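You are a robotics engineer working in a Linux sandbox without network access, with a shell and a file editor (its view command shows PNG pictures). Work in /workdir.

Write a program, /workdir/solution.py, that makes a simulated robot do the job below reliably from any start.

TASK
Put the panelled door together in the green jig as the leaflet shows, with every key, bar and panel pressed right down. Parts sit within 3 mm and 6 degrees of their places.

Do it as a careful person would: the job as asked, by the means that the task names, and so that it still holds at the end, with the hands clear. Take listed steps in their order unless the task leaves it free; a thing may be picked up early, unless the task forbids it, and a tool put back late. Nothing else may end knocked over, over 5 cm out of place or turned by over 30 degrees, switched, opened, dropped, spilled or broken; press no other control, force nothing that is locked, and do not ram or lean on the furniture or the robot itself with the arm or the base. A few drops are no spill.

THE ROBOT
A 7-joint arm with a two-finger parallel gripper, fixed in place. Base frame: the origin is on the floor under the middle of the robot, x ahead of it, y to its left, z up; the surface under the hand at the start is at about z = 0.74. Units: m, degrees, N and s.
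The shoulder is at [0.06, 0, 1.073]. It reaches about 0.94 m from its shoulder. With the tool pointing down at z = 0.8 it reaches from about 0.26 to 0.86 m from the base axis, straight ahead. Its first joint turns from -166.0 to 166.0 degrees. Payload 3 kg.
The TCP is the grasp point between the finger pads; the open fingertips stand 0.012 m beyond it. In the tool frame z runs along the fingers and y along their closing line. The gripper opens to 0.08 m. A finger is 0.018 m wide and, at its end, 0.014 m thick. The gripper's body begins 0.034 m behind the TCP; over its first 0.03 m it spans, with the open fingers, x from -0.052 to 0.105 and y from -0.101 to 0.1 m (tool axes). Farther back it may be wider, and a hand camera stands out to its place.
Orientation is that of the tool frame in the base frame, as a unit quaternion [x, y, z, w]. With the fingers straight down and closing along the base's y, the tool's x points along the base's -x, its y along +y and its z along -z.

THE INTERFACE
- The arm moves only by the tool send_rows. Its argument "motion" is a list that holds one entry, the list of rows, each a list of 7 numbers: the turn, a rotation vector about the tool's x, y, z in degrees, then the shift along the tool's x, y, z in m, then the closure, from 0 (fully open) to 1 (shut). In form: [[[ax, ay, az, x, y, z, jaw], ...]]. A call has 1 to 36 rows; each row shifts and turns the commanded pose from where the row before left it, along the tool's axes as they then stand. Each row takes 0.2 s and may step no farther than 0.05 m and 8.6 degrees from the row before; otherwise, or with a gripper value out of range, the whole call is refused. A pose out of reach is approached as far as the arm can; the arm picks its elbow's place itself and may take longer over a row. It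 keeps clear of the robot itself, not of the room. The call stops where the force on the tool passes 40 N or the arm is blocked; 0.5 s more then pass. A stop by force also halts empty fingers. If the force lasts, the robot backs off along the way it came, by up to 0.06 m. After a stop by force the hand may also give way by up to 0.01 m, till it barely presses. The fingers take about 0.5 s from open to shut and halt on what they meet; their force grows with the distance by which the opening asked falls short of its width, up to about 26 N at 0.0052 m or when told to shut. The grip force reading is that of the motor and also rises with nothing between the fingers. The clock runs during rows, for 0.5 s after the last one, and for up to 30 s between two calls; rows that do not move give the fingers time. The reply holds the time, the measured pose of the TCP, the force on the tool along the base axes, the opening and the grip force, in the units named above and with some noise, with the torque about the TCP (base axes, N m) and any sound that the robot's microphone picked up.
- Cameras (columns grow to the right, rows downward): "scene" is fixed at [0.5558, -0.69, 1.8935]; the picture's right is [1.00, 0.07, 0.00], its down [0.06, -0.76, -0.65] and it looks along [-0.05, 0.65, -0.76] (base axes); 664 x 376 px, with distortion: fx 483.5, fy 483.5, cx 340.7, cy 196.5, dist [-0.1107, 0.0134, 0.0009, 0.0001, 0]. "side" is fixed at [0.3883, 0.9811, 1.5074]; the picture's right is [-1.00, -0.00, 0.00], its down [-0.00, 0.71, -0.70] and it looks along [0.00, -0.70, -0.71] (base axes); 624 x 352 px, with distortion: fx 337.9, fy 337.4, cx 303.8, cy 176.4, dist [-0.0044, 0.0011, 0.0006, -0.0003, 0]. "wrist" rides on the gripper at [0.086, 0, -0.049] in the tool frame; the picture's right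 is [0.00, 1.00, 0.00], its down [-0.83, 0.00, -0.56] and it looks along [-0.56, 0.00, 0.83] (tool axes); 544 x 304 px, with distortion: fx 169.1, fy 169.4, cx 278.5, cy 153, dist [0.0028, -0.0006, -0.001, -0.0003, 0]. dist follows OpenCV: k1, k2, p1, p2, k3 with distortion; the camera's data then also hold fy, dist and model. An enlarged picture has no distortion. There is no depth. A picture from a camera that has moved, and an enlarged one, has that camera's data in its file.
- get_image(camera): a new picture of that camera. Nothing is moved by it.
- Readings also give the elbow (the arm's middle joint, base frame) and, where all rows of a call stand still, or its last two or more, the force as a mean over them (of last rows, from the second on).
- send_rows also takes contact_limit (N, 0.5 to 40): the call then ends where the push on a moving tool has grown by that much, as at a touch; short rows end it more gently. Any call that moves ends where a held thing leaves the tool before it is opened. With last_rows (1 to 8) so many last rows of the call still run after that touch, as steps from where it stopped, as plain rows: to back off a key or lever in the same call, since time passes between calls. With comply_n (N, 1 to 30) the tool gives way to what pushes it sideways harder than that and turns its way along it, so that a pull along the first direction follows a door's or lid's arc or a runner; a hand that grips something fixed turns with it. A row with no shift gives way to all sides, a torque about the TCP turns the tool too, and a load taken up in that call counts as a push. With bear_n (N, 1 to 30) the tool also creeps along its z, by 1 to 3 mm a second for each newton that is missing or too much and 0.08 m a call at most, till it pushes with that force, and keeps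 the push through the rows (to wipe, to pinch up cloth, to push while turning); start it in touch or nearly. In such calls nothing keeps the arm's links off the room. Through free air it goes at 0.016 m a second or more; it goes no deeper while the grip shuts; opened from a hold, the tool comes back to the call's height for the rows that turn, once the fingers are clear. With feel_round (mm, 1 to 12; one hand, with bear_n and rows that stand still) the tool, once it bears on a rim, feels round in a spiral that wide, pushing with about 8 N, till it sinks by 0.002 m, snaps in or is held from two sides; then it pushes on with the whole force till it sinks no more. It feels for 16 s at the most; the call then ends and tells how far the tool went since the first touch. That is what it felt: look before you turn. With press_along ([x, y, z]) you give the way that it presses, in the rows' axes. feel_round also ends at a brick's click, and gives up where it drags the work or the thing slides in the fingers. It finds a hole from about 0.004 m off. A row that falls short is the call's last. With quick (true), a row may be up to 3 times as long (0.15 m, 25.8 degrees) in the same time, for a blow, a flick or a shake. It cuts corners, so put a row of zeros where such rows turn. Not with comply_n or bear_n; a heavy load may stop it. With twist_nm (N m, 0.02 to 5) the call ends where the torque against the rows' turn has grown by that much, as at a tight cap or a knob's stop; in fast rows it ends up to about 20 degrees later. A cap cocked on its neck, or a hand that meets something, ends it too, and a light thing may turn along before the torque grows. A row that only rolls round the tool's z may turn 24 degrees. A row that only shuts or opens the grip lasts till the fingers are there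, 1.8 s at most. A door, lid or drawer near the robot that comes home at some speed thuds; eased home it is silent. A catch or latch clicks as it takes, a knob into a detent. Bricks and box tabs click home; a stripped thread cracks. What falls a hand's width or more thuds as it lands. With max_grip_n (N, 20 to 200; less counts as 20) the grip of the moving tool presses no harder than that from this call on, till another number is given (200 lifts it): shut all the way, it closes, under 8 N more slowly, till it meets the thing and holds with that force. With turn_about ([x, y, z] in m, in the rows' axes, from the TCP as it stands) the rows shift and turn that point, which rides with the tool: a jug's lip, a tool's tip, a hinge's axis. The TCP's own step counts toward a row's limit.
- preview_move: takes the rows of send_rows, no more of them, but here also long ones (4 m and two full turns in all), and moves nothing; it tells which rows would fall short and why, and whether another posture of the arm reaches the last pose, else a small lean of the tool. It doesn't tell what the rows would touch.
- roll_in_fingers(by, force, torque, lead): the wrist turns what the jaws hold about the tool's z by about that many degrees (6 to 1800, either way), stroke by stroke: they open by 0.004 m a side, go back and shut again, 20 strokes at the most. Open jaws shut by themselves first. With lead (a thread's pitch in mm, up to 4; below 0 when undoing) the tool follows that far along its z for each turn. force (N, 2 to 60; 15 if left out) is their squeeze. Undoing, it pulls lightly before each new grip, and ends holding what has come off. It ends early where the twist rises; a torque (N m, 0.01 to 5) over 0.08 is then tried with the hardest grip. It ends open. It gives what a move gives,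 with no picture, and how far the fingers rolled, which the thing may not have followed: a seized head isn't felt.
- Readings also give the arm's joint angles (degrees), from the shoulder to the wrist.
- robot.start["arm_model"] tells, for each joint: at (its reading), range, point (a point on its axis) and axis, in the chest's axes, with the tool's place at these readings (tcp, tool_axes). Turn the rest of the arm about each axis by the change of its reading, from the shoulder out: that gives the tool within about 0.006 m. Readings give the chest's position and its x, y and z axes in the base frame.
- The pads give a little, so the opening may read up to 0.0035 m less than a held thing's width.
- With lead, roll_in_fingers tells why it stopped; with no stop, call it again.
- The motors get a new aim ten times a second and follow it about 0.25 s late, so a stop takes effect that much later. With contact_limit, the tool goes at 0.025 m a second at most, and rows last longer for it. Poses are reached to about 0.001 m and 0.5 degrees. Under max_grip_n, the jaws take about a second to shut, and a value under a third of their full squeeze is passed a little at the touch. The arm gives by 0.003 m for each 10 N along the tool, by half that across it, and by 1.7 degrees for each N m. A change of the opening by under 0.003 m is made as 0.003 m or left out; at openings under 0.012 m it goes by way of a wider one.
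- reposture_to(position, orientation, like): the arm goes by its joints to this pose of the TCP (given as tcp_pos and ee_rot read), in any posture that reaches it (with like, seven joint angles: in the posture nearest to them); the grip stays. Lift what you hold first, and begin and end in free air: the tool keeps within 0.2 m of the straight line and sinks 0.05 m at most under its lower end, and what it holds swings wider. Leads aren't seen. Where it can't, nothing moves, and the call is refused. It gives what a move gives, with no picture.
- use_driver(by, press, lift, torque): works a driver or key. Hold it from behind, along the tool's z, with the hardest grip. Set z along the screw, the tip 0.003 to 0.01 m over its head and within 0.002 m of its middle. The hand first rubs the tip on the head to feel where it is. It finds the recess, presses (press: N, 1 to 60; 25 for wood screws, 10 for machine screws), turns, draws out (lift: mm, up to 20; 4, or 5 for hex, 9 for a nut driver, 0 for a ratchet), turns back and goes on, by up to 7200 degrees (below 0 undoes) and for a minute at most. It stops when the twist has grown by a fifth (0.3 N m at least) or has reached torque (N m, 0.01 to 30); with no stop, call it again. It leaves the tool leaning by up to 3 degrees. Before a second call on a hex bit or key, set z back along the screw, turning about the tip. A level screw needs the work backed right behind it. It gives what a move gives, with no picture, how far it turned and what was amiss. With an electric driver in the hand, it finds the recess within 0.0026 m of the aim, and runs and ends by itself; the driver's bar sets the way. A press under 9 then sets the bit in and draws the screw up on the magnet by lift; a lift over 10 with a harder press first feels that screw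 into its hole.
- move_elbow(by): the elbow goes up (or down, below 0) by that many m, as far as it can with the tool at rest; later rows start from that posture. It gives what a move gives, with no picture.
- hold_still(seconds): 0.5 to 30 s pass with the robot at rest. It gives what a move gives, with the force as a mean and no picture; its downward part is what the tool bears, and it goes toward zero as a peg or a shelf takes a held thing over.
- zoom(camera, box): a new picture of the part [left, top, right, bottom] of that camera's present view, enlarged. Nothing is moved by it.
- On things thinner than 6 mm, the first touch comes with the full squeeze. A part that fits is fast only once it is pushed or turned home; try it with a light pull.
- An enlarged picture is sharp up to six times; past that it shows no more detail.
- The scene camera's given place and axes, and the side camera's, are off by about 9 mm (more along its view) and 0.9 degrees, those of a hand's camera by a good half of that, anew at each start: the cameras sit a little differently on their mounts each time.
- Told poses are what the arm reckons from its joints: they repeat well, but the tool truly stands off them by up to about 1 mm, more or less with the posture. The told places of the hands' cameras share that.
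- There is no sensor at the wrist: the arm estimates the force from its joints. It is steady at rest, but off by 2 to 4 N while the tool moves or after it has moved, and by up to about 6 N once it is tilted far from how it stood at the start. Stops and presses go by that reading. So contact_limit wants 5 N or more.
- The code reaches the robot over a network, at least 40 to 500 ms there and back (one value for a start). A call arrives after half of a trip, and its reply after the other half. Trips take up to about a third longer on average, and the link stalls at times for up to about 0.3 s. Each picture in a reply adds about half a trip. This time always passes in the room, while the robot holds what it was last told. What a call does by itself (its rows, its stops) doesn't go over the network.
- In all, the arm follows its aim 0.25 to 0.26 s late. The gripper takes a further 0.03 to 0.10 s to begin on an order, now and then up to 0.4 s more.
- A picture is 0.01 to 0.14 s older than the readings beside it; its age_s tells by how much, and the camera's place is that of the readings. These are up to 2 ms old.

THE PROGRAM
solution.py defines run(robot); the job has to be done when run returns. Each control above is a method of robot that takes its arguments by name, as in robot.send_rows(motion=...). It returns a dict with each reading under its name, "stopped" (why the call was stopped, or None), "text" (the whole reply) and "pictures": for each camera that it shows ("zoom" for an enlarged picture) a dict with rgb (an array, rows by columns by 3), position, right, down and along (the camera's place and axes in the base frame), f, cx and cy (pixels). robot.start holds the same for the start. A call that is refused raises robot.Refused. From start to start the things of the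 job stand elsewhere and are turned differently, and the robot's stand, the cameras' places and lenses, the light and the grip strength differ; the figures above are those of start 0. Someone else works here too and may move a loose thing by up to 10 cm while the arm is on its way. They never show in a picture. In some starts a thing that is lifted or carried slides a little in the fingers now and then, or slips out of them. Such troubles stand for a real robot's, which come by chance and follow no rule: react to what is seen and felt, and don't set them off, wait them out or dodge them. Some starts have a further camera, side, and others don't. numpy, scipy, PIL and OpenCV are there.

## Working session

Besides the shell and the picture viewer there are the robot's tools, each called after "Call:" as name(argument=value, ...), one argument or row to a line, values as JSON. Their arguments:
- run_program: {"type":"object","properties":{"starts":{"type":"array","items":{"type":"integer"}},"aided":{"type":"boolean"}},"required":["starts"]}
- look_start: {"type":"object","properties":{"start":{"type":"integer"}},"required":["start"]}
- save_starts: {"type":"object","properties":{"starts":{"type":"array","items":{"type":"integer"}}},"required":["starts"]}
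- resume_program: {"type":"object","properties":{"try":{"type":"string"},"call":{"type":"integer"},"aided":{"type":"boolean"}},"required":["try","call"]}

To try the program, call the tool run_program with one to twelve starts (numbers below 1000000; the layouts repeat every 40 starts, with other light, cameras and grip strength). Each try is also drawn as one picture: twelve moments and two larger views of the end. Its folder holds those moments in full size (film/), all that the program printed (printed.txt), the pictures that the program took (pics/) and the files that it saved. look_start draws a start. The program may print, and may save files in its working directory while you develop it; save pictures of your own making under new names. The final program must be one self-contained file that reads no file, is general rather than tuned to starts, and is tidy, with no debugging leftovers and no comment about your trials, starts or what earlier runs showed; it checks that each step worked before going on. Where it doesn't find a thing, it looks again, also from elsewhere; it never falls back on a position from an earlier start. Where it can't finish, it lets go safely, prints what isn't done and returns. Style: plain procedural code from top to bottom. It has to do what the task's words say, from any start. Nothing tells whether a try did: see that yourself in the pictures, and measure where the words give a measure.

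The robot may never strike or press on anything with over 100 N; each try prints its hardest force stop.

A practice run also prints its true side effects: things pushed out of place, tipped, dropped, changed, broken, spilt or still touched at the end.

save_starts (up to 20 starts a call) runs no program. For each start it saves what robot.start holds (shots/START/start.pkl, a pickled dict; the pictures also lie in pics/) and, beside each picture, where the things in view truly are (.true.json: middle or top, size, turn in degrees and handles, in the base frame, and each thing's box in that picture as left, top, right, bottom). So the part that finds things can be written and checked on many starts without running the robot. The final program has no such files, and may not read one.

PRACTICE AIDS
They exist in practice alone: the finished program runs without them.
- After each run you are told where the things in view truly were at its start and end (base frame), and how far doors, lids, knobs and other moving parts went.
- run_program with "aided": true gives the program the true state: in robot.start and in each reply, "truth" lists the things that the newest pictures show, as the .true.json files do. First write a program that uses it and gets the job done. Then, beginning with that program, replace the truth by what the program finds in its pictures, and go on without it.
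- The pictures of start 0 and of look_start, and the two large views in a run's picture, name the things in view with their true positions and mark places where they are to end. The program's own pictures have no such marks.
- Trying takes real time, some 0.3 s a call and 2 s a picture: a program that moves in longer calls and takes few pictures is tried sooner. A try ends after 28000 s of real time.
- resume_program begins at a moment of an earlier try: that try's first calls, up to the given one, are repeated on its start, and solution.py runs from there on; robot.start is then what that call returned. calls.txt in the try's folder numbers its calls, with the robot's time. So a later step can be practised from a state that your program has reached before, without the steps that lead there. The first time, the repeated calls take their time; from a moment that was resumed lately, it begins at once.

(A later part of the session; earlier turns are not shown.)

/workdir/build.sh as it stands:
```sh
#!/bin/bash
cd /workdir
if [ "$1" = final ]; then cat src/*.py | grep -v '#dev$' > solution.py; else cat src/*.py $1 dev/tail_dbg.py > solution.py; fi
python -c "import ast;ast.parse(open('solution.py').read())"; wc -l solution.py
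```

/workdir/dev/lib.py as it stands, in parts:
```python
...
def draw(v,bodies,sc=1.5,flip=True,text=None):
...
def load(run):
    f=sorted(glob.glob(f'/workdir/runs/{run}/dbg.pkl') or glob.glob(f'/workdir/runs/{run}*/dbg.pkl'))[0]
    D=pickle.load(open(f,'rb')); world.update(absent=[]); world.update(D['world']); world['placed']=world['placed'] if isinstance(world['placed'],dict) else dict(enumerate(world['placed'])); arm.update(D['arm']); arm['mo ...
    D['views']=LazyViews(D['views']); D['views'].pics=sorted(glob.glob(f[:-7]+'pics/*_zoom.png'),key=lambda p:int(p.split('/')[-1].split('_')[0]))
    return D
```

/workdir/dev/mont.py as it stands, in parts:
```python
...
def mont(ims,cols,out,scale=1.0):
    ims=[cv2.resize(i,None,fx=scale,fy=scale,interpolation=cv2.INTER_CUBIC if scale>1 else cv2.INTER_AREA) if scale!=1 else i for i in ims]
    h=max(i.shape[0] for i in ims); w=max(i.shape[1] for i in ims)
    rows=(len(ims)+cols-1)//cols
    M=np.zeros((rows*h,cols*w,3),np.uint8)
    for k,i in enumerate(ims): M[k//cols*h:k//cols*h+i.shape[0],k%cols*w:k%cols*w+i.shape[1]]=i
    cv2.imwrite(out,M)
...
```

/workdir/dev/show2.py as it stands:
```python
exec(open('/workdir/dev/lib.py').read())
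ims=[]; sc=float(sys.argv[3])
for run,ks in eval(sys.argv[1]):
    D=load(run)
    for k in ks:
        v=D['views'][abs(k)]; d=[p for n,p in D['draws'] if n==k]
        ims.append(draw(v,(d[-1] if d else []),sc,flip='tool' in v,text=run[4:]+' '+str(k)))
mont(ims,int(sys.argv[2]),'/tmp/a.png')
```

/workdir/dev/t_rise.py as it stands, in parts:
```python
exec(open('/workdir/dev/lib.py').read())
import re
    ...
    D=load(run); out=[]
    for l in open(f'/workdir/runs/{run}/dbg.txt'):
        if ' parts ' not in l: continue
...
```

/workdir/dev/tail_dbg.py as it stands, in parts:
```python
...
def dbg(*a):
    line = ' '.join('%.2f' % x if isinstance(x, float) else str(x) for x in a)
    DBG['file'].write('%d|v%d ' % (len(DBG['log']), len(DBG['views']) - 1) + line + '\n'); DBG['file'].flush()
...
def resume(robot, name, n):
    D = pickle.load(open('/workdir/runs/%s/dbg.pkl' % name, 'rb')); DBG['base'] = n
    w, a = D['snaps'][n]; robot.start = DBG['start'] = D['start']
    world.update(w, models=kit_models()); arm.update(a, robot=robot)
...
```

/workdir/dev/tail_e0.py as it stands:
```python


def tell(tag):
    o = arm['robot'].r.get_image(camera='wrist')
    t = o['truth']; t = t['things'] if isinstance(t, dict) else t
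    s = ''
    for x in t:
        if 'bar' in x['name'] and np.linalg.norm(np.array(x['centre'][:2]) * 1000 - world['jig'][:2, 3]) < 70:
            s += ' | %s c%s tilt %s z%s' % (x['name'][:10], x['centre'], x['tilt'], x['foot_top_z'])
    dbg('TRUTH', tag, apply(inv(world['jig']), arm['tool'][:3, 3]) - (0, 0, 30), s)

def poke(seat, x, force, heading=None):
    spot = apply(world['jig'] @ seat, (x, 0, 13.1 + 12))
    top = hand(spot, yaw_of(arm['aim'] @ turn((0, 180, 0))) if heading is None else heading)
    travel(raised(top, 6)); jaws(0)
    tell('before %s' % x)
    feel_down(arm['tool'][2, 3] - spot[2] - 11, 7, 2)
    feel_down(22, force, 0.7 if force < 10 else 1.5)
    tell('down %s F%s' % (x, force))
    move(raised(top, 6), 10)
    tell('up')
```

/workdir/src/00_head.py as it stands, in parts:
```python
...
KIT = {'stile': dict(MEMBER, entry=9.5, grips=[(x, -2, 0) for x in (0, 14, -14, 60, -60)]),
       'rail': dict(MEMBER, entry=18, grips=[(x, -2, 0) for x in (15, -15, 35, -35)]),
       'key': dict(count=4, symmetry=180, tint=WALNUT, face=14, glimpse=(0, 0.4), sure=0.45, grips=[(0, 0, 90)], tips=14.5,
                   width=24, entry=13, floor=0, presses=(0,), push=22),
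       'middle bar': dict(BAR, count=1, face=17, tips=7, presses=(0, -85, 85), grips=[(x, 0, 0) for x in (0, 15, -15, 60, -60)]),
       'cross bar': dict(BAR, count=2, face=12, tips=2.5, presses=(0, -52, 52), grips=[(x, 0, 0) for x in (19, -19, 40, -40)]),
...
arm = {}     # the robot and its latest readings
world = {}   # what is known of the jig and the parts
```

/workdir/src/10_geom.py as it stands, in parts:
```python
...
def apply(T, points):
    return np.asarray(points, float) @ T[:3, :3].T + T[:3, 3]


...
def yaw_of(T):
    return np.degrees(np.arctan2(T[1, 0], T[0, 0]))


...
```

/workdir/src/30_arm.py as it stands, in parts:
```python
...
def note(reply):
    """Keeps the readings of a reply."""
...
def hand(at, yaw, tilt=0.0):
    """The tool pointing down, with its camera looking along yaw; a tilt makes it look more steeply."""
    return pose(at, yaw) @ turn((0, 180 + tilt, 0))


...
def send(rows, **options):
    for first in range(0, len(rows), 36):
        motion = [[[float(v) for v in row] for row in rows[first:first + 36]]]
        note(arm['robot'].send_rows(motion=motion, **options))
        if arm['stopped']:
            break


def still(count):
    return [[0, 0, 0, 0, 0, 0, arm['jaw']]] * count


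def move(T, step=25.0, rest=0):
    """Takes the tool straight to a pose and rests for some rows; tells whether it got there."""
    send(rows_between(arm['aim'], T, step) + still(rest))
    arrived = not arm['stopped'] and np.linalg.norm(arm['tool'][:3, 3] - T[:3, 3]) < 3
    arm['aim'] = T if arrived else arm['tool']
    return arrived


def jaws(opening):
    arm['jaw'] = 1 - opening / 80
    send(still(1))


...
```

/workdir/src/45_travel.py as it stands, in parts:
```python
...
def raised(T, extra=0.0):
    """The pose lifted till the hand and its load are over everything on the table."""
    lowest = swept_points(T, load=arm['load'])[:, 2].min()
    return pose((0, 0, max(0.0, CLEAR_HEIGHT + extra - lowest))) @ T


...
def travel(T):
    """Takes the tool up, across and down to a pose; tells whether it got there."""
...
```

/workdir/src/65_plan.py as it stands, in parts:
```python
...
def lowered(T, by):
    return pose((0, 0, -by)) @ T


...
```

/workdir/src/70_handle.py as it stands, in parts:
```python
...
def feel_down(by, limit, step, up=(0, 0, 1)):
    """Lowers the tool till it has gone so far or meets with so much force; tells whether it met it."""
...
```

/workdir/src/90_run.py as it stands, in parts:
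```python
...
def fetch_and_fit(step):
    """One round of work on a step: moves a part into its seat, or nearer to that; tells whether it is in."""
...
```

```bash
cd /workdir && cat > dev/tr.sh <<'E'
grep -E "TRUTH|closeup|first|left|force|press|Error|Trace|${2:-zzz}" runs/$1/dbg.txt | sed 's/long middl c[^|]*tilt/M/; s/short cros/X/g; s/stopped in row/st/; s/: the force on the tool//' | cut -c1-200
E
bash dev/tr.sh 021_start1
```

```text
20|v4 feel 17.08 short 12.56 [-1.3 -1.5  1.2] st 7 
20|v4 first 11.48
23|v4 left 9.78 [-0.93 -0.69 -9.78 -0.02 -0.29 -0.19]
30|v5 feel 23.12 short 8.22 [-0.3 -1.   2. ] st 10
34|v5 feel 22.92 short 13.32 [-2.3 -1.1  5. ] st 12
35|v5 press [1.32] 1.16
37|v6 TRUTH placed [ -4.49  46.22 121.51]  | X c[0.465, -0.153, 0.77] tilt 4 z[0.759, 0.781] | M 0 z[0.754, 0.772]
39|v7 closeup 0 0
41|v8 closeup 0 90
43|v9 closeup 0 180
45|v10 closeup -70 0
47|v11 closeup 70 0
49|v12 closeup -70 90
51|v13 closeup 70 90
55|v13 feel 12 short 5.72 [-0.2  0.2  0.6] st 8 
56|v13 force [-2.5  0.6  5.7]
57|v13 TRUTH after nudge (0, 2) [-37.03   2.01  19.42]  | X c[0.465, -0.153, 0.77] tilt 4 z[0.759, 0.781] | M 0 z[0.754, 0.772]
61|v13 feel 12 short 5.52 [-1.2  1.1  1.2] st 9 
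62|v13 force [0.2 1.5 5.7]
63|v13 TRUTH after nudge (0, -2) [-36.9   -2.39  18.82]  | X c[0.465, -0.153, 0.77] tilt 4 z[0.759, 0.781] | M 0 z[0.754, 0.772]
68|v13 feel 12 short 5.42 [-0.8 -0.2  3. ] st 10
69|v13 force [ 0.3 -0.1  5.2]
70|v13 TRUTH after nudge (0, -2) [-37.4   -1.7   20.12]  | X c[0.465, -0.153, 0.769] tilt 3 z[0.759, 0.78] | M 0 z[0.754, 0.772]
74|v13 feel 12 short 5.32 [-0.3  0.   2.5] st 9 
75|v13 force [-2.7  0.4  7.3]
76|v13 TRUTH after nudge (0, 2) [-37.32   1.2   19.32]  | X c[0.465, -0.153, 0.77] tilt 4 z[0.759, 0.781] | M 0 z[0.754, 0.772]
80|v13 feel 12 short 5.32 [-1.  -2.9  2.9] st 9 
81|v13 force [-2.7 -2.   7.7]
82|v13 TRUTH after nudge (2, 0) [-35.51  -0.08  19.32]  | X c[0.465, -0.154, 0.77] tilt 4 z[0.759, 0.781] | M 0 z[0.754, 0.772]
86|v13 feel 12 short 5.32 [-2.  -2.1  2.6] st 8 
87|v13 force [-1.3 -2.4  6.5]
88|v13 TRUTH after nudge (-2, 0) [-39.41   0.09  19.42]  | X c[0.465, -0.154, 0.77] tilt 4 z[0.759, 0.781] | M 0 z[0.754, 0.772]
92|v13 feel 12 short 5.32 [-1.7 -1.3  2. ] st 9 
93|v13 force [-2.7 -1.5  7.6]
94|v13 TRUTH after nudge (-2, 0) [-39.51  -0.01  19.52]  | X c[0.465, -0.153, 0.77] tilt 4 z[0.759, 0.781] | M 0 z[0.754, 0.772]
98|v13 feel 12 short 10.02 [-1.8 -2.6  2.4] st 4 
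99|v13 force [-1.7 -0.8  7.1]
100|v13 TRUTH after nudge (2, 0) [-35.61  -0.19  25.22]  | X c[0.465, -0.153, 0.77] tilt 4 z[0.759, 0.781] | M 0 z[0.754, 0.772]
104|v13 feel 12 short 6.71 [-1.2 -0.5  1.4] st 8 
105|v13 force [-2.7 -0.3  6.9]
106|v13 TRUTH after nudge (2, 0) [-35.43 -55.19  21.31]  | X c[0.465, -0.153, 0.77] tilt 3 z[0.759, 0.781] | M 0 z[0.754, 0.772]
110|v13 feel 12 short 7.01 [-0.3 -2.3  0.8] st 7 
111|v13 force [-1.1 -3.5  5.7]
112|v13 TRUTH after nudge (-2, 0) [-39.63 -55.11  20.21]  | X c[0.465, -0.153, 0.77] tilt 3 z[0.759, 0.781] | M 0 z[0.754, 0.772]
115|v13 feel 18.53 short 1.33 [-0.5 -1.4  2.7] st 10
116|v13 feel 12 short 12.00 [-0.5 -1.3  2.6] st 3 
117|v13 force [-0.2 -2.3  1.8]
118|v13 TRUTH after nudge (2, 0) [-35.19  54.52  27.83]  | X c[0.465, -0.154, 0.77] tilt 3 z[0.759, 0.781] | M 0 z[0.754, 0.772]
122|v13 feel 12 short 5.23 [-0.7 -0.3  2.7] st 9 
123|v13 force [-0.2 -1.8  6.3]
124|v13 TRUTH after nudge (-2, 0) [-39.5   54.69  19.23]  | X c[0.465, -0.153, 0.77] tilt 3 z[0.759, 0.781] | M 0 z[0.754, 0.772]
```

```bash
cd /workdir && export OMP_NUM_THREADS=1; timeout 200 python dev/show2.py "[('021_start1',[-7,-8,-9,-10,-11,-12,-13])]" 2 1.7
```

```text
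(no output)
```

View /tmp/a.png

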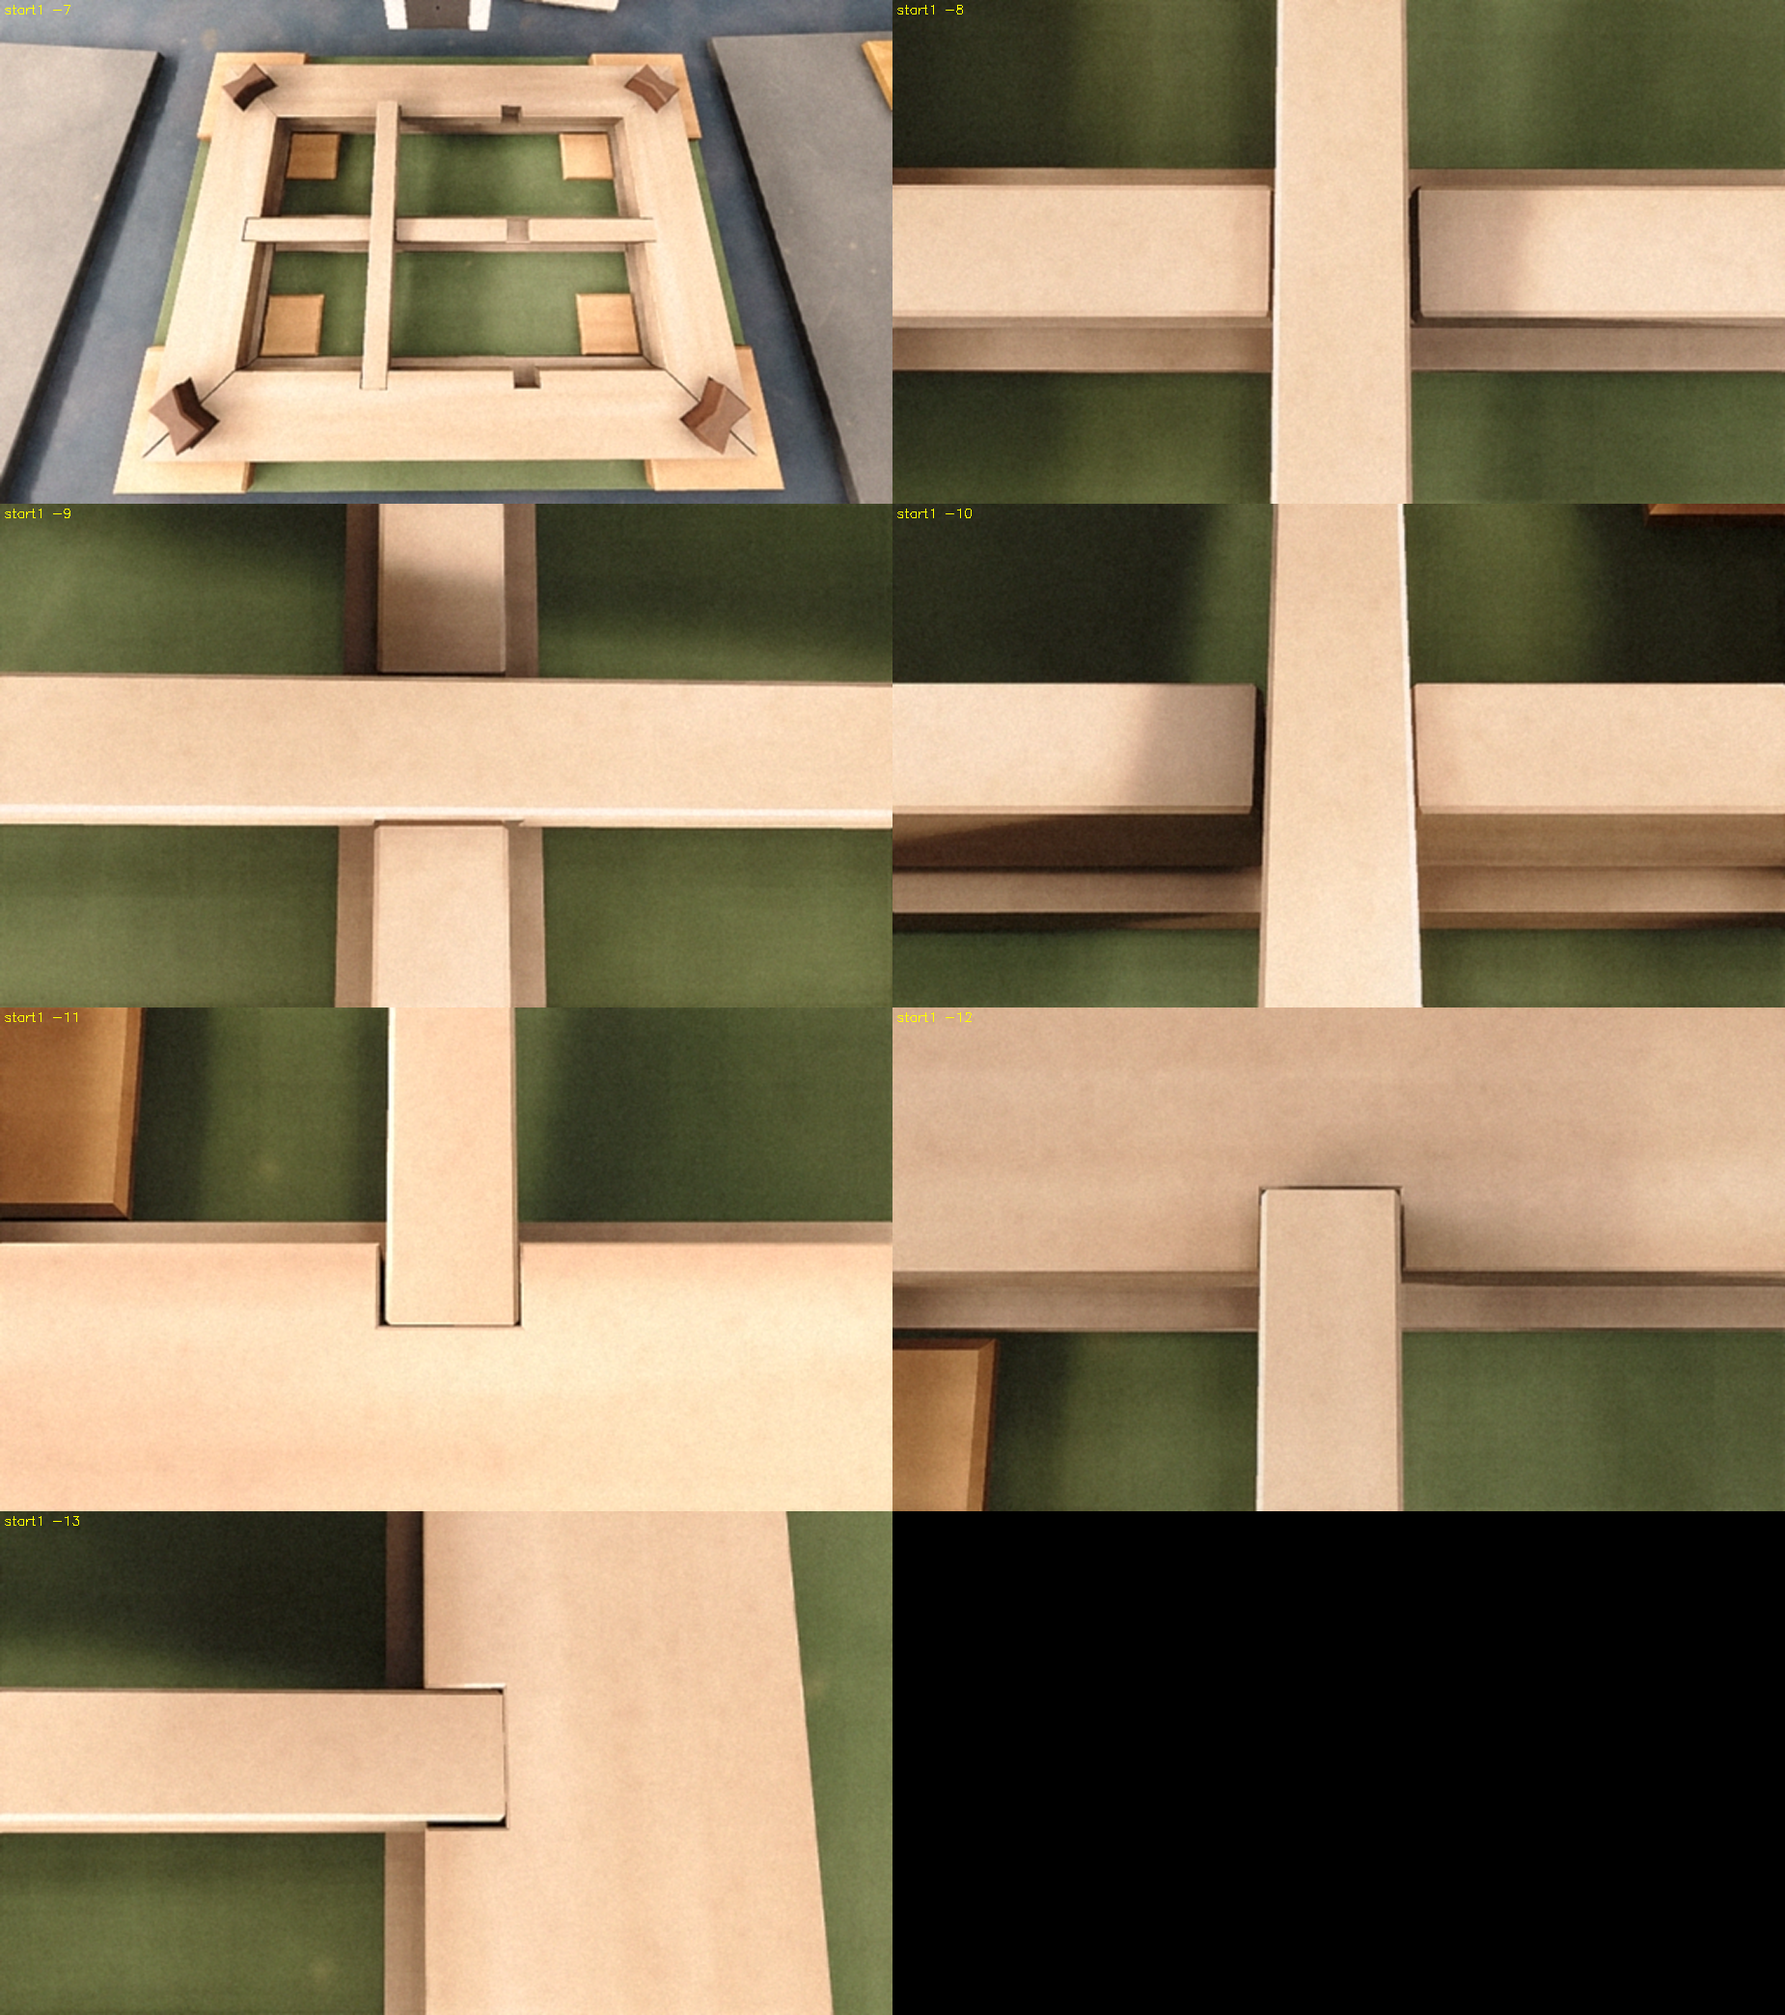

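```bash
cd /workdir && export OMP_NUM_THREADS=1; cat runs/019_start6/printed.txt | head -5 | cut -c1-300; for s in 6 7 8 15 36; do echo "== $s"; sed -n '/===== 8 /,/===== 11 /p' runs/019_start$s/dbg.txt | grep -E "=====|first|left|touch|rub|press|roomiest|STOP|TEXT" | cut -d' ' -f2- | awk '{ if ($1=="rub") printf "r%s ", $(NF>0?0:0) ~ /over/ ? substr($0, index($0,"over")+5, 5) : ""; else if ($1=="left") printf "L%s ", $2; else printf "%s ", $0; if ($1=="press") printf "\n" }'; done
```

```text
real 1230 s; cpu 62 s; MB 313 calls 845 placed 17
== 6
===== 8 middle bar roomiest [-0.07 -0.04  0.  ] first 6.57 r4.27  r3.97  r3.87  L5.87 touch 5.99 r4.85  r4.75  r4.45  touch -0.11 touch -0.12 press [-0.11 -0.21 -0.12] -0.16 
===== 9 cross bar roomiest [ 0.1  -0.04  0.01] first 9.99 r7.49  r5.89  r3.69  L5.69 touch 6.89 r5.51  r5.01  r-1.39 touch -0.21 touch -0.42 press [-0.41 -0.21 -0.32] -0.12 
===== 10 cross bar roomiest [0.06 0.01 0.01] first 0.73 L0.73 touch -0.11 touch -0.21 touch -0.02 press [-0.11 -0.21 -0.02] -0.20 
===== 11 oak panel == 7
===== 8 middle bar roomiest [-0.17 -0.05 -0.01] first 7.67 r5.27  r5.07  r4.07  L6.07 touch 6.04 r4.69  r4.39  r3.99  touch 0.12 touch 0.16 press [-0.06  0.12  0.16] 0.05 
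===== 9 cross bar roomiest [ 0.07 -0.02  0.01] first 0.17 L0.17 touch 0.25 touch 0.35 touch 0.04 press [ 0.15  0.35 -0.06] 0.07 
===== 10 cross bar roomiest [-0.1   0.01  0.01] first 7.28 r4.38  r4.08  r3.48  L5.48 touch 7.13 r5.34  r4.14  r-1.36 touch 0.14 touch 0.23 press [-0.07  0.14  0.23] 0.09 
===== 11 oak panel == 8
===== 8 middle bar roomiest [-0.09 -0.   -0.02] first 6.26 r3.86  r3.36  r2.56  L4.56 touch 5.65 r3.26  r2.66  r1.46  touch 0.98 touch 0.83 press [0.95 0.98 0.83] 0.89 
===== 9 cross bar roomiest [ 0.09 -0.03  0.  ] first 10.87 r7.17  r5.97  r4.27  L6.27 touch 6.85 r2.83  r2.03  r0.43  touch 1.04 touch 0.65 press [0.85 1.34 0.65] 0.91 
===== 10 cross bar roomiest [-0.04 -0.03  0.01] first 3.11 r-2.99 L-0.99 touch 1.16 touch 0.86 touch 0.67 press [1.06 1.06 0.67] 0.89 
===== 11 oak panel == 15
===== 8 middle bar roomiest [-0.08 -0.04 -0.02] first 2.85 r-1.95 L0.05 touch -0.15 touch -0.15 touch -0.26 press [-0.25 -0.35 -0.26] -0.27 
===== 9 cross bar roomiest [0.02 0.04 0.01] first 10.61 r6.71  r6.01  r4.11  L6.11 touch 7.04 r5.20  r4.70  r3.80  touch -0.25 touch -0.16 press [-0.16 -0.25 -0.26] -0.26 
===== 10 cross bar roomiest [-0.18 -0.04  0.02] first 10.65 r7.75  r6.55  r5.55  L7.55 touch 8.15 r6.91  r6.61  r5.71  touch -0.25 touch -0.15 press [-0.15 -0.25 -0.25] -0.26 
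===== 11 oak panel == 36
===== 8 middle bar roomiest [0.01 0.   0.  ] first 1.98 L1.98 touch 1.98 r-1.40 touch 0.67 touch 0.39 press [0.38 0.67 0.39] 0.58 
===== 9 cross bar roomiest [0.03 0.02 0.06] first 4.53 r-1.77 L0.23 touch 0.58 touch 0.96 touch 0.59 press [0.58 0.96 0.79] 0.56 
===== 10 cross bar roomiest [0.13 0.01 0.01] first 0.04 L0.04 touch 0.38 touch 0.37 touch 0.30 press [0.38 0.37 0.3 ] 0.59 
===== 11 oak panel 
```

```bash
cd /workdir && export OMP_NUM_THREADS=1; cat > /tmp/c2.py <<'E'
exec(open('/workdir/dev/lib.py').read())
ims=[]
for s in (6,7,8,11,15,23,32,35,36,26):
    run='019_start%d'%s; D=load(run)
    ks=[int(l.split('|v')[1].split()[0]) for l in open(f'/workdir/runs/{run}/dbg.txt') if ' parts ' in l]
    ks=[k for k in ks if sum(n=='cross bar' for n,T in [p for n,p in D['draws'] if n==k][-1])==2]
    for k in (ks[0],ks[-1]):
        v=D['views'][k]; im=draw(v,[],2,text=str(k)); h,w=im.shape[:2]
        im=np.ascontiguousarray(im[int(h*.1):int(h*.87),int(w*.34):int(w*.66)]); cv2.putText(im,'%d v%d'%(s,k),(4,14),0,0.45,(0,255,255),1); ims.append(im)
mont(ims,6,'/tmp/a.png')
E
python /tmp/c2.py
```

```text
(no output)
```

View /tmp/a.png

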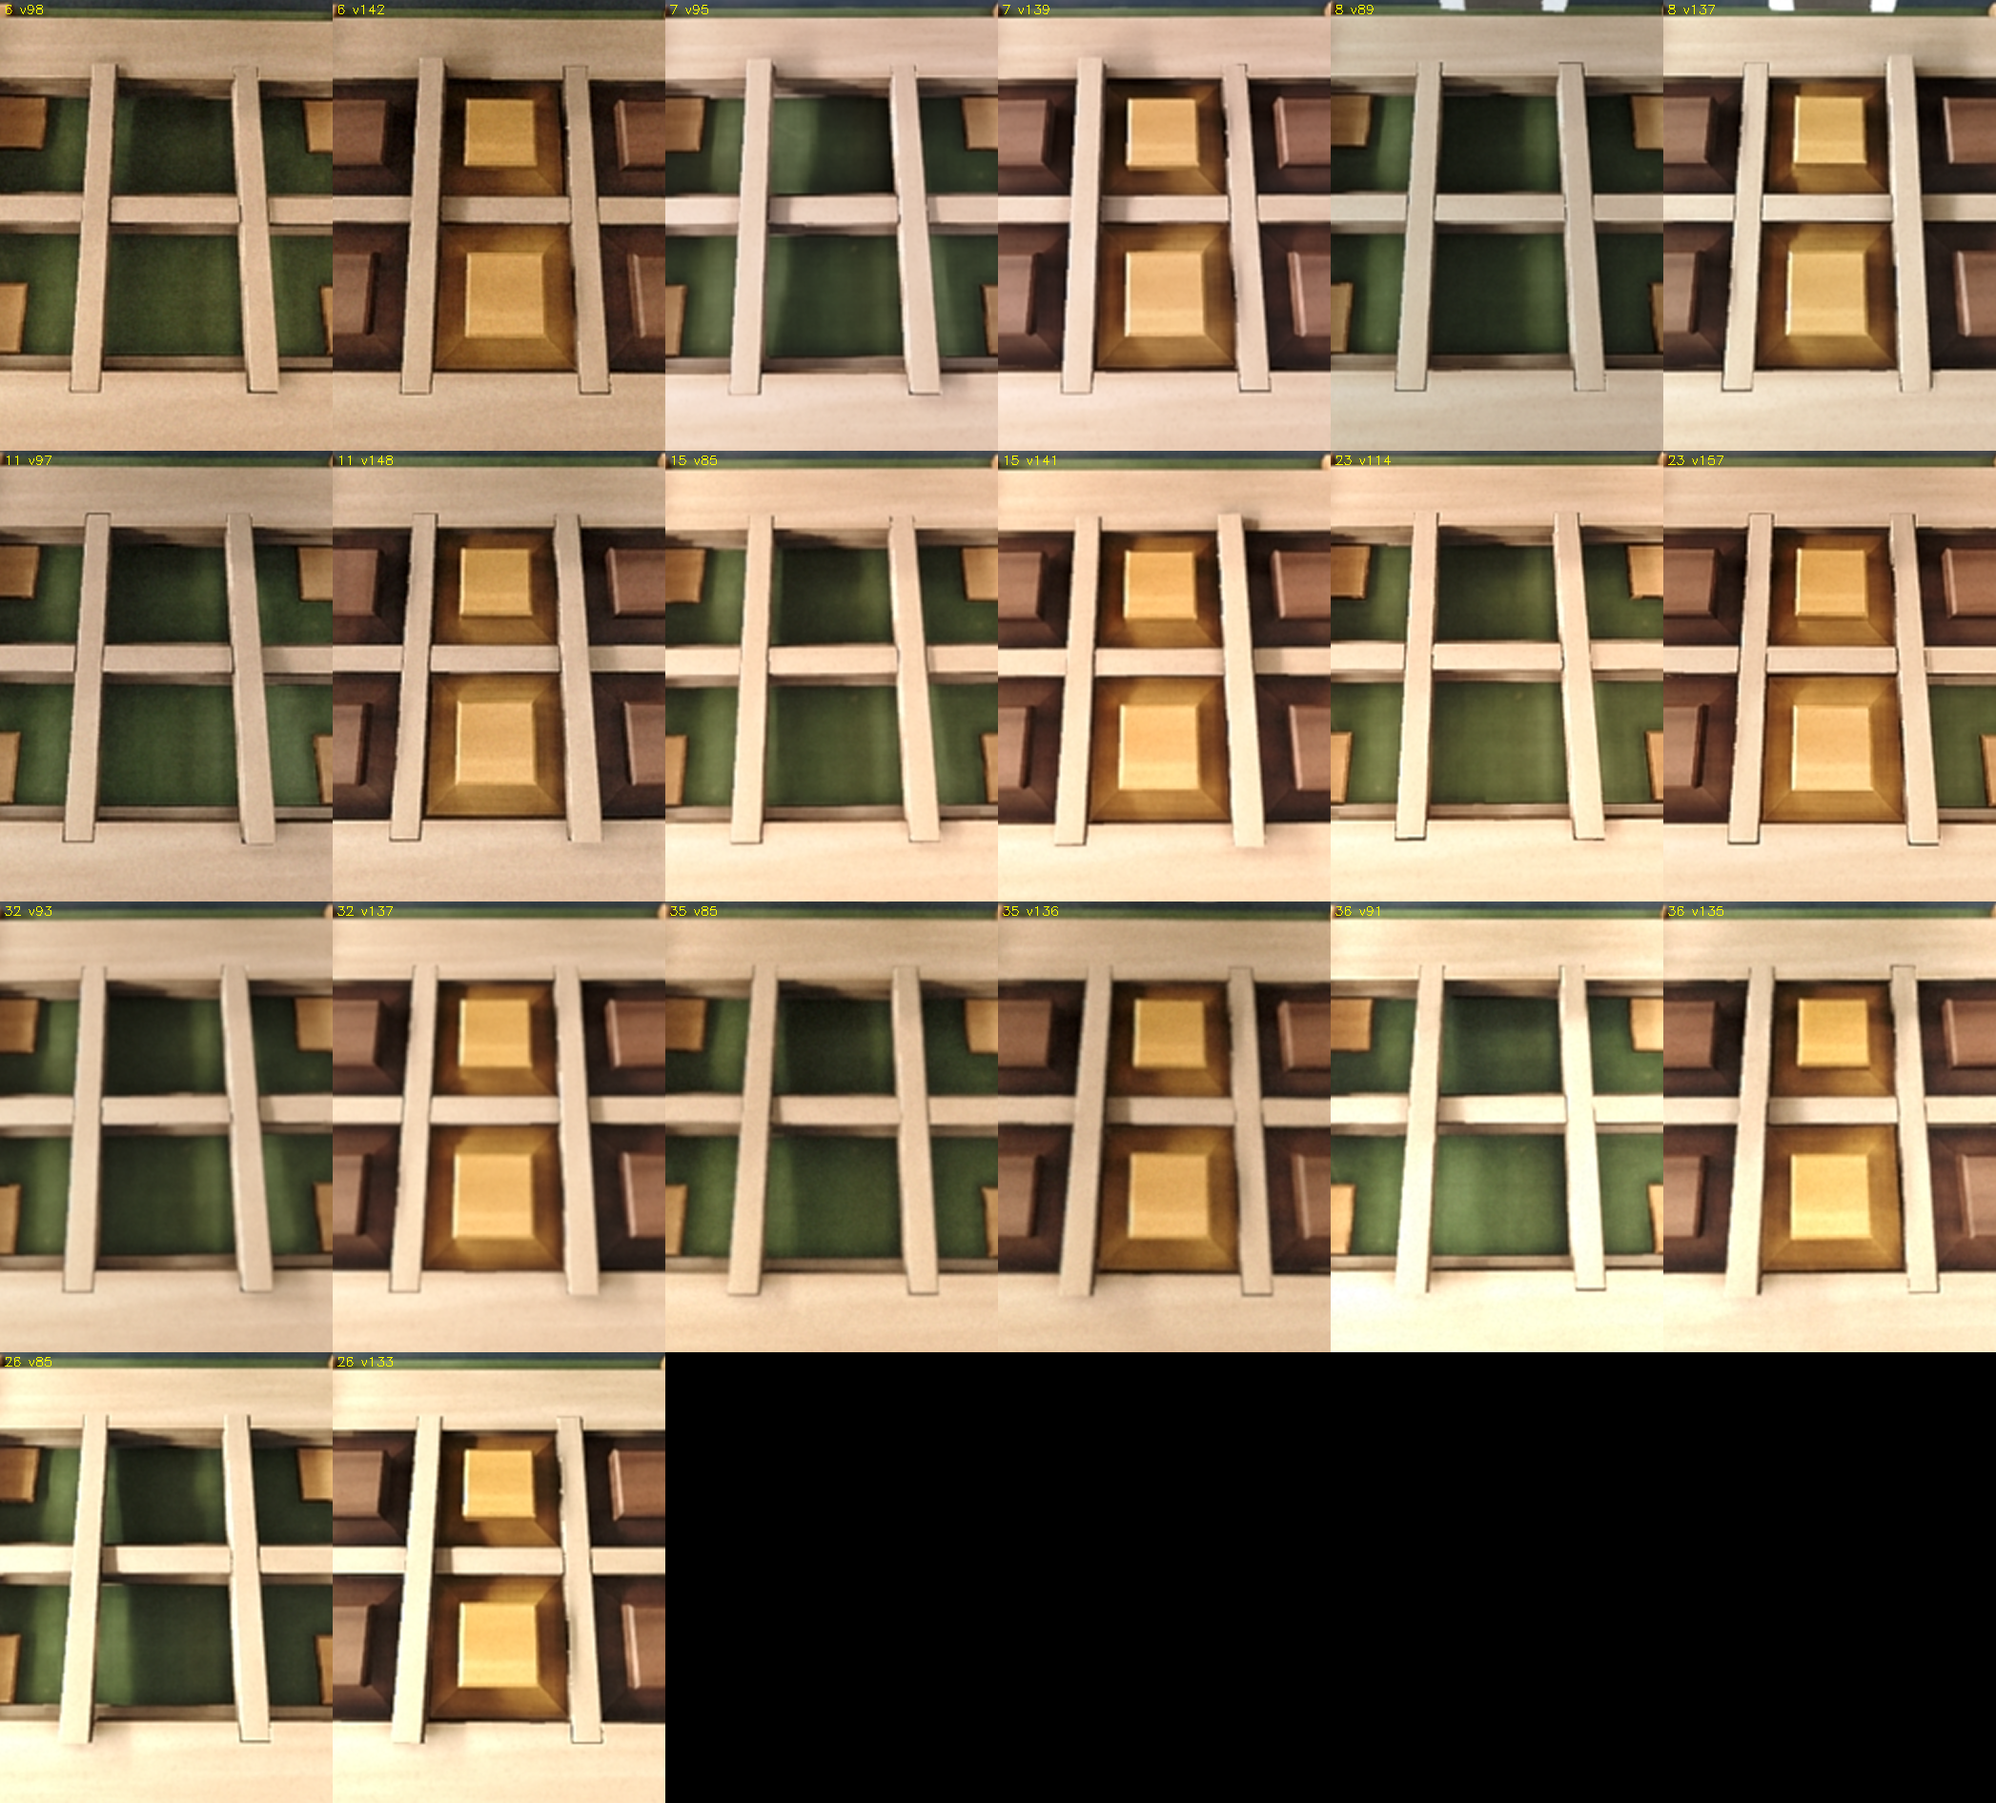

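```bash
cd /workdir && cat dev/tail_e0.py > dev/tail_e3.py && cat >> dev/tail_e3.py <<'E'

def drag(xy, d, force=6, rows=4, z=18):
    spot = apply(world['jig'], (*xy, z + 12))
    top = hand(spot, yaw_of(world['jig']) + 90)
    travel(raised(top, 6)); jaws(0)
    feel_down(arm['tool'][2, 3] - spot[2] - 9, 7, 2)
    feel_down(14, 6, 1)
    v = arm['tool'][:3, :3].T @ world['jig'][:3, :3] @ np.array([*d, 0]) / 1000
    send(still(4) + [[0, 0, 0, *(v / rows), 1]] * rows + still(2), bear_n=force)
    arm['aim'] = arm['tool']
    dbg('force', arm['force'], arm['tool'][2, 3] - spot[2])
    move(lowered(arm['aim'], -20), 10)
    tell('after drag %s %s F%s' % (xy, d, force))

def run(robot):
    resume(robot, '019_start1', 370)
    note(robot.hold_still(seconds=0.5))
    KIT['cross bar']['presses'] = (0,)
    fetch_and_fit(9)
    seat = world['placed'][9][1]
    tell('placed')
    for y in (0, 55, -55):
        drag((-37, y), (0, 0), 30, 12)
    for d in ((2, 0), (-2, 0), (0, 2), (0, -2)):
        drag((-70, 0), d, 10)
    for y in (88, -88):
        for d in ((2, 0), (-2, 0), (0, 2), (0, -2)):
            drag((0, y), d, 10)
    top = hand(apply(world['jig'], (-37, -19, 5 + 4 + 12)), yaw_of(world['jig']) + 90)
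    jaws(24); travel(raised(top, 6)); move(top, 3); jaws(0); tell('gripped'); 
    for k in range(14):
        move(lowered(arm['aim'], -1 if k < 10 else 2.5), 1, 3); dbg('force', arm['force']); tell('pull')
    jaws(24); move(lowered(arm['aim'], -30), 5); tell('end')
E
./build.sh dev/tail_e3.py
```

```text
1529 solution.py
```

Call:
resume_program(
  try="019_start1",
  call=370,
  aided=true,
)

```text
start 1: the program ran to its end; ended at 954 s after 194 calls; force stops 1, the hardest at 40 N; side effects: none; picture: runs/022_start1/film.png
truly, at the start (base frame, m): long mitred stile middle [0.447, 0.255, 0.757], turned -4.0 degrees; short mitred rail middle [0.48, 0.116, 0.757], turned -4.0 degrees; short cross bar middle [0.428, -0.453, 0.754], turned 2.0 degrees; long mitred stile middle [0.442, 0.187, 0.757], turned -4.0 degrees; short mitred rail middle [0.476, 0.049, 0.757], turned -4.0 degrees; short cross bar middle [0.429, -0.493, 0.754], turned 2.0 degrees; long middle bar middle [0.446, -0.408, 0.757], turned 2.0 degrees; walnut panel middle [0.334, -0.605, 0.758], turned -88.0 degrees; walnut panel middle [0.484, -0.599, 0.758], turned -88.0 degrees; oak panel middle [0.409, -0.602, 0.758], turned -88.0 degrees; oak panel middle [0.573, -0.521, 0.758], turned -88.0 degrees; walnut panel middle [0.574, -0.602, 0.758], turned -170.0 degrees; walnut panel middle [0.321, -0.533, 0.758], turned -88.0 degrees; butterfly key middle [0.283, 0.156, 0.76], turned 39.0 degrees; butterfly key middle [0.294, 0.066, 0.76], turned -96.0 degrees; butterfly key middle [0.334, 0.137, 0.76], turned -53.0 degrees
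truly, at the end (base frame, m): long mitred stile middle [0.382, -0.19, 0.763], turned -90.0 degrees; short mitred rail middle [0.467, -0.069, 0.763], turned 180.0 degrees; short cross bar middle [0.467, -0.153, 0.771], turned 0.0 degrees; long mitred stile middle [0.55, -0.191, 0.763], turned 90.0 degrees; short mitred rail middle [0.466, -0.311, 0.763], turned 0.0 degrees; short cross bar middle [0.429, -0.493, 0.754], turned 2.0 degrees; long middle bar middle [0.466, -0.191, 0.763], turned 90.0 degrees; walnut panel middle [0.334, -0.605, 0.758], turned -88.0 degrees; walnut panel middle [0.484, -0.599, 0.758], turned -88.0 degrees; oak panel middle [0.409, -0.602, 0.758], turned -88.0 degrees; oak panel middle [0.573, -0.521, 0.758], turned -88.0 degrees; walnut panel middle [0.574, -0.602, 0.758], turned -170.0 degrees; walnut panel middle [0.321, -0.533, 0.758], turned -88.0 degrees; butterfly key middle [0.381, -0.068, 0.771], turned -135.0 degrees; butterfly key middle [0.551, -0.312, 0.772], turned 45.0 degrees; butterfly key middle [0.381, -0.312, 0.771], turned -48.0 degrees
real 362 s; cpu 4 s; MB 188 calls 162 placed 10
```

```bash
cd /workdir && bash dev/tr.sh $(ls runs | tail -1) STOP
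```

```text
23|v4 feel 16.36 short 13.02 [-1.2 -1.7 -0.1] st 6 
23|v4 first 11.66
26|v4 left 8.66 [-0.27 -0.54 -8.66  0.1  -0.36  0.12]
33|v5 feel 23.12 short 7.12 [-1.4 -2.1  2.4] st 10
37|v5 feel 22.22 short 13.12 [-1.4 -0.9  4.8] st 8 
38|v5 press [1.12] 1.16
40|v6 TRUTH placed [ -4.53  45.84 120.41]  | X c[0.466, -0.153, 0.768] tilt 2 z[0.759, 0.778] | M 0 z[0.754, 0.772]
44|v6 feel 14 short 6.32 [ 0.1 -0.8  2.5] st 11
45|v6 force [-8.1  2.3 28.8] 1.02
46|v6 TRUTH after drag (-37, 0) (0, 0) F30 [-37.18  -0.15  10.82]  | X c[0.466, -0.154, 0.768] tilt 2 z[0.759, 0.778] | M 0 z[0.754, 0.772]
51|v6 feel 14 short 7.03 [-1.1 -1.2  3.3] st 11
52|v6 force [-8.9  0.7 31.6] 1.23
53|v6 TRUTH after drag (-37, 55) (0, 0) F30 [-36.83  54.96   9.43]  | X c[0.466, -0.154, 0.768] tilt 2 z[0.759, 0.778] | M 0 z[0.754, 0.772]
58|v6 feel 14 short 6.41 [ 0.3 -2.   1.6] st 12
59|v6 force [-7.1  1.5 29.5] 1.01
60|v6 TRUTH after drag (-37, -55) (0, 0) F30 [-36.94 -55.35  10.01]  | X c[0.466, -0.154, 0.768] tilt 2 z[0.759, 0.778] | M 0 z[0.754, 0.772]
65|v6 feel 14 short 5.73 [-1.2 -1.6  1.5] st 11
66|v6 force [-3.4  1.8 11.6] 1.03
67|v6 TRUTH after drag (-70, 0) (2, 0) F10 [-68.28   0.06  17.03]  | X c[0.466, -0.154, 0.768] tilt 2 z[0.759, 0.778] | M 0 z[0.754, 0.772]
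72|v6 feel 14 short 6.13 [-1.3 -1.1  1.6] st 11
73|v6 force [-3.9 -3.6 11.4] 1.03
74|v6 TRUTH after drag (-70, 0) (-2, 0) F10 [-71.88  -0.16  17.74]  | X c[0.466, -0.154, 0.768] tilt 2 z[0.759, 0.778] | M 0 z[0.754, 0.772]
79|v6 feel 14 short 6.03 [-2.3 -2.   2.4] st 11
80|v6 force [-5.1 -1.3 10.3] 1.03
81|v6 TRUTH after drag (-70, 0) (0, 2) F10 [-69.79   1.55  18.13]  | X c[0.466, -0.154, 0.768] tilt 2 z[0.759, 0.778] | M 0 z[0.754, 0.772]
85|v6 feel 14 short 6.53 [-0.2 -0.6  1.6] st 11
86|v6 force [ 2.5 -1.5  9.4] 1.23
87|v6 TRUTH after drag (-70, 0) (0, -2) F10 [-69.77  -2.05  17.93]  | X c[0.466, -0.154, 0.768] tilt 2 z[0.759, 0.778] | M 0 z[0.754, 0.772]
92|v6 feel 14 short 6.22 [-1.1 -1.9  3. ] st 11
93|v6 force [-1.8 -0.3  8.1] 1.02
94|v6 TRUTH after drag (0, 88) (2, 0) F10 [ 1.97 87.8  17.62]  | X c[0.466, -0.154, 0.768] tilt 2 z[0.759, 0.778] | M 0 z[0.754, 0.772]
99|v6 feel 14 short 6.32 [-1.7 -1.8  1.8] st 11
100|v6 force [-3.6 -3.5  9.8] 1.12
101|v6 TRUTH after drag (0, 88) (-2, 0) F10 [-2.13 88.07 16.62]  | X c[0.467, -0.154, 0.768] tilt 2 z[0.759, 0.778] | M 0 z[0.754, 0.772]
106|v6 feel 14 short 6.22 [-0.9 -1.   1.6] st 11
107|v6 force [-4.8  0.5 10.6] 1.12
108|v6 TRUTH after drag (0, 88) (0, 2) F10 [ 0.26 89.69 17.02]  | X c[0.467, -0.154, 0.768] tilt 2 z[0.759, 0.778] | M 0 z[0.754, 0.772]
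113|v6 feel 14 short 6.32 [-0.4 -1.6  2.2] st 11
114|v6 force [ 0.  -0.7 10.2] 1.12
115|v6 TRUTH after drag (0, 88) (0, -2) F10 [-0.02 85.69 17.22]  | X c[0.467, -0.154, 0.768] tilt 2 z[0.759, 0.778] | M 0 z[0.754, 0.772]
120|v6 feel 14 short 5.99 [-1.5 -0.3  1.9] st 12
121|v6 force [-2.3  2.7 10.2] 1.09
122|v6 TRUTH after drag (0, -88) (2, 0) F10 [  1.87 -88.1   18.89]  | X c[0.467, -0.154, 0.768] tilt 2 z[0.759, 0.778] | M 0 z[0.754, 0.772]
126|v6 feel 14 short 6.49 [-1.3 -2.6  2.7] st 12
127|v6 force [-2.6 -4.2  8.4] 1.19
128|v6 TRUTH after drag (0, -88) (-2, 0) F10 [ -1.83 -88.23  18.39]  | X c[0.467, -0.154, 0.768] tilt 2 z[0.759, 0.778] | M 0 z[0.754, 0.772]
132|v6 feel 14 short 6.29 [ 0.  -1.1  1.5] st 12
133|v6 force [-3.7 -2.8 10.6] 0.89
134|v6 TRUTH after drag (0, -88) (0, 2) F10 [ -0.04 -86.12  17.49]  | X c[0.467, -0.154, 0.768] tilt 2 z[0.759, 0.778] | M 0 z[0.754, 0.772]
139|v6 feel 14 short 6.09 [-1.5 -1.5  1.7] st 13
140|v6 force [0.  0.1 9.2] 1.19
141|v6 TRUTH after drag (0, -88) (0, -2) F10 [  0.18 -90.01  17.39]  | X c[0.467, -0.154, 0.768] tilt 2 z[0.759, 0.778] | M 0 z[0.754, 0.772]
146|v6 TRUTH gripped [-37.37 -19.34  -9.08]  | X c[0.467, -0.153, 0.768] tilt 2 z[0.759, 0.778] | M 0 z[0.754, 0.772]
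147|v6 force [-0.1 -0.7  0.9]
147|v6 TRUTH pull [-37.17 -19.44  -8.28]  | X c[0.467, -0.153, 0.769] tilt 2 z[0.76, 0.778] | M 0 z[0.754, 0.772]
148|v6 force [ 0.1 -1.   1. ]
148|v6 TRUTH pull [-37.07 -19.24  -7.48]  | X c[0.467, -0.153, 0.77] tilt 2 z[0.76, 0.779] | M 0 z[0.754, 0.772]
149|v6 force [-0.1 -1.3  1.1]
149|v6 TRUTH pull [-37.27 -19.34  -6.68]  | X c[0.466, -0.153, 0.771] tilt 2 z[0.761, 0.78] | M 0 z[0.754, 0.772]
150|v6 force [ 0.1 -1.1  0.6]
150|v6 TRUTH pull [-37.27 -19.44  -6.18]  | X c[0.466, -0.153, 0.771] tilt 2 z[0.762, 0.78] | M 0 z[0.754, 0.772]
151|v6 force [ 0.3 -1.3  0.2]
151|v6 TRUTH pull [-37.27 -19.34  -4.88]  | X c[0.466, -0.153, 0.772] tilt 2 z[0.763, 0.782] | M 0 z[0.754, 0.772]
152|v6 force [ 0.1 -1.6  0.4]
152|v6 TRUTH pull [-37.27 -19.44  -3.78]  | X c[0.466, -0.153, 0.773] tilt 2 z[0.764, 0.783] | M 0 z[0.754, 0.772]
153|v6 force [ 0.  -1.9 -0.1]
153|v6 TRUTH pull [-37.17 -19.44  -2.88]  | X c[0.466, -0.153, 0.774] tilt 2 z[0.765, 0.784] | M 0 z[0.754, 0.772]
154|v6 force [ 0.  -1.9  0. ]
154|v6 TRUTH pull [-37.17 -19.44  -1.68]  | X c[0.466, -0.153, 0.776] tilt 2 z[0.766, 0.785] | M 0 z[0.754, 0.772]
155|v6 force [ 0.  -1.9  0. ]
155|v6 TRUTH pull [-37.17 -19.44  -1.18]  | X c[0.466, -0.153, 0.776] tilt 2 z[0.767, 0.785] | M 0 z[0.754, 0.772]
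156|v6 force [-0.4 -1.7 -0.2]
156|v6 TRUTH pull [-37.27 -19.55   0.62]  | X c[0.466, -0.153, 0.778] tilt 2 z[0.768, 0.787] | M 0 z[0.754, 0.772]
157|v6 force [-0.4 -1.2 -0.4]
157|v6 TRUTH pull [-37.07 -19.24  -1.88]  | X c[0.467, -0.154, 0.775] tilt 2 z[0.766, 0.785] | M 0 z[0.754, 0.772]
158|v6 force [-0.7 -1.5 -0.2]
158|v6 TRUTH pull [-37.17 -19.04  -4.58]  | X c[0.467, -0.153, 0.773] tilt 2 z[0.763, 0.782] | M 0 z[0.754, 0.772]
159|v6 force [-0.5 -1.7  1.9]
159|v6 TRUTH pull [-37.07 -19.14  -6.18]  | X c[0.467, -0.153, 0.771] tilt 2 z[0.761, 0.78] | M 0 z[0.754, 0.772]
160|v6 force [-1.2 -1.8  6.8]
160|v6 TRUTH pull [-37.07 -19.14  -6.28]  | X c[0.467, -0.153, 0.771] tilt 2 z[0.761, 0.78] | M 0 z[0.754, 0.772]
162|v6 TRUTH end [-36.86 -19.35  20.82]  | X c[0.467, -0.153, 0.771] tilt 2 z[0.761, 0.78] | M 0 z[0.754, 0.772]
```

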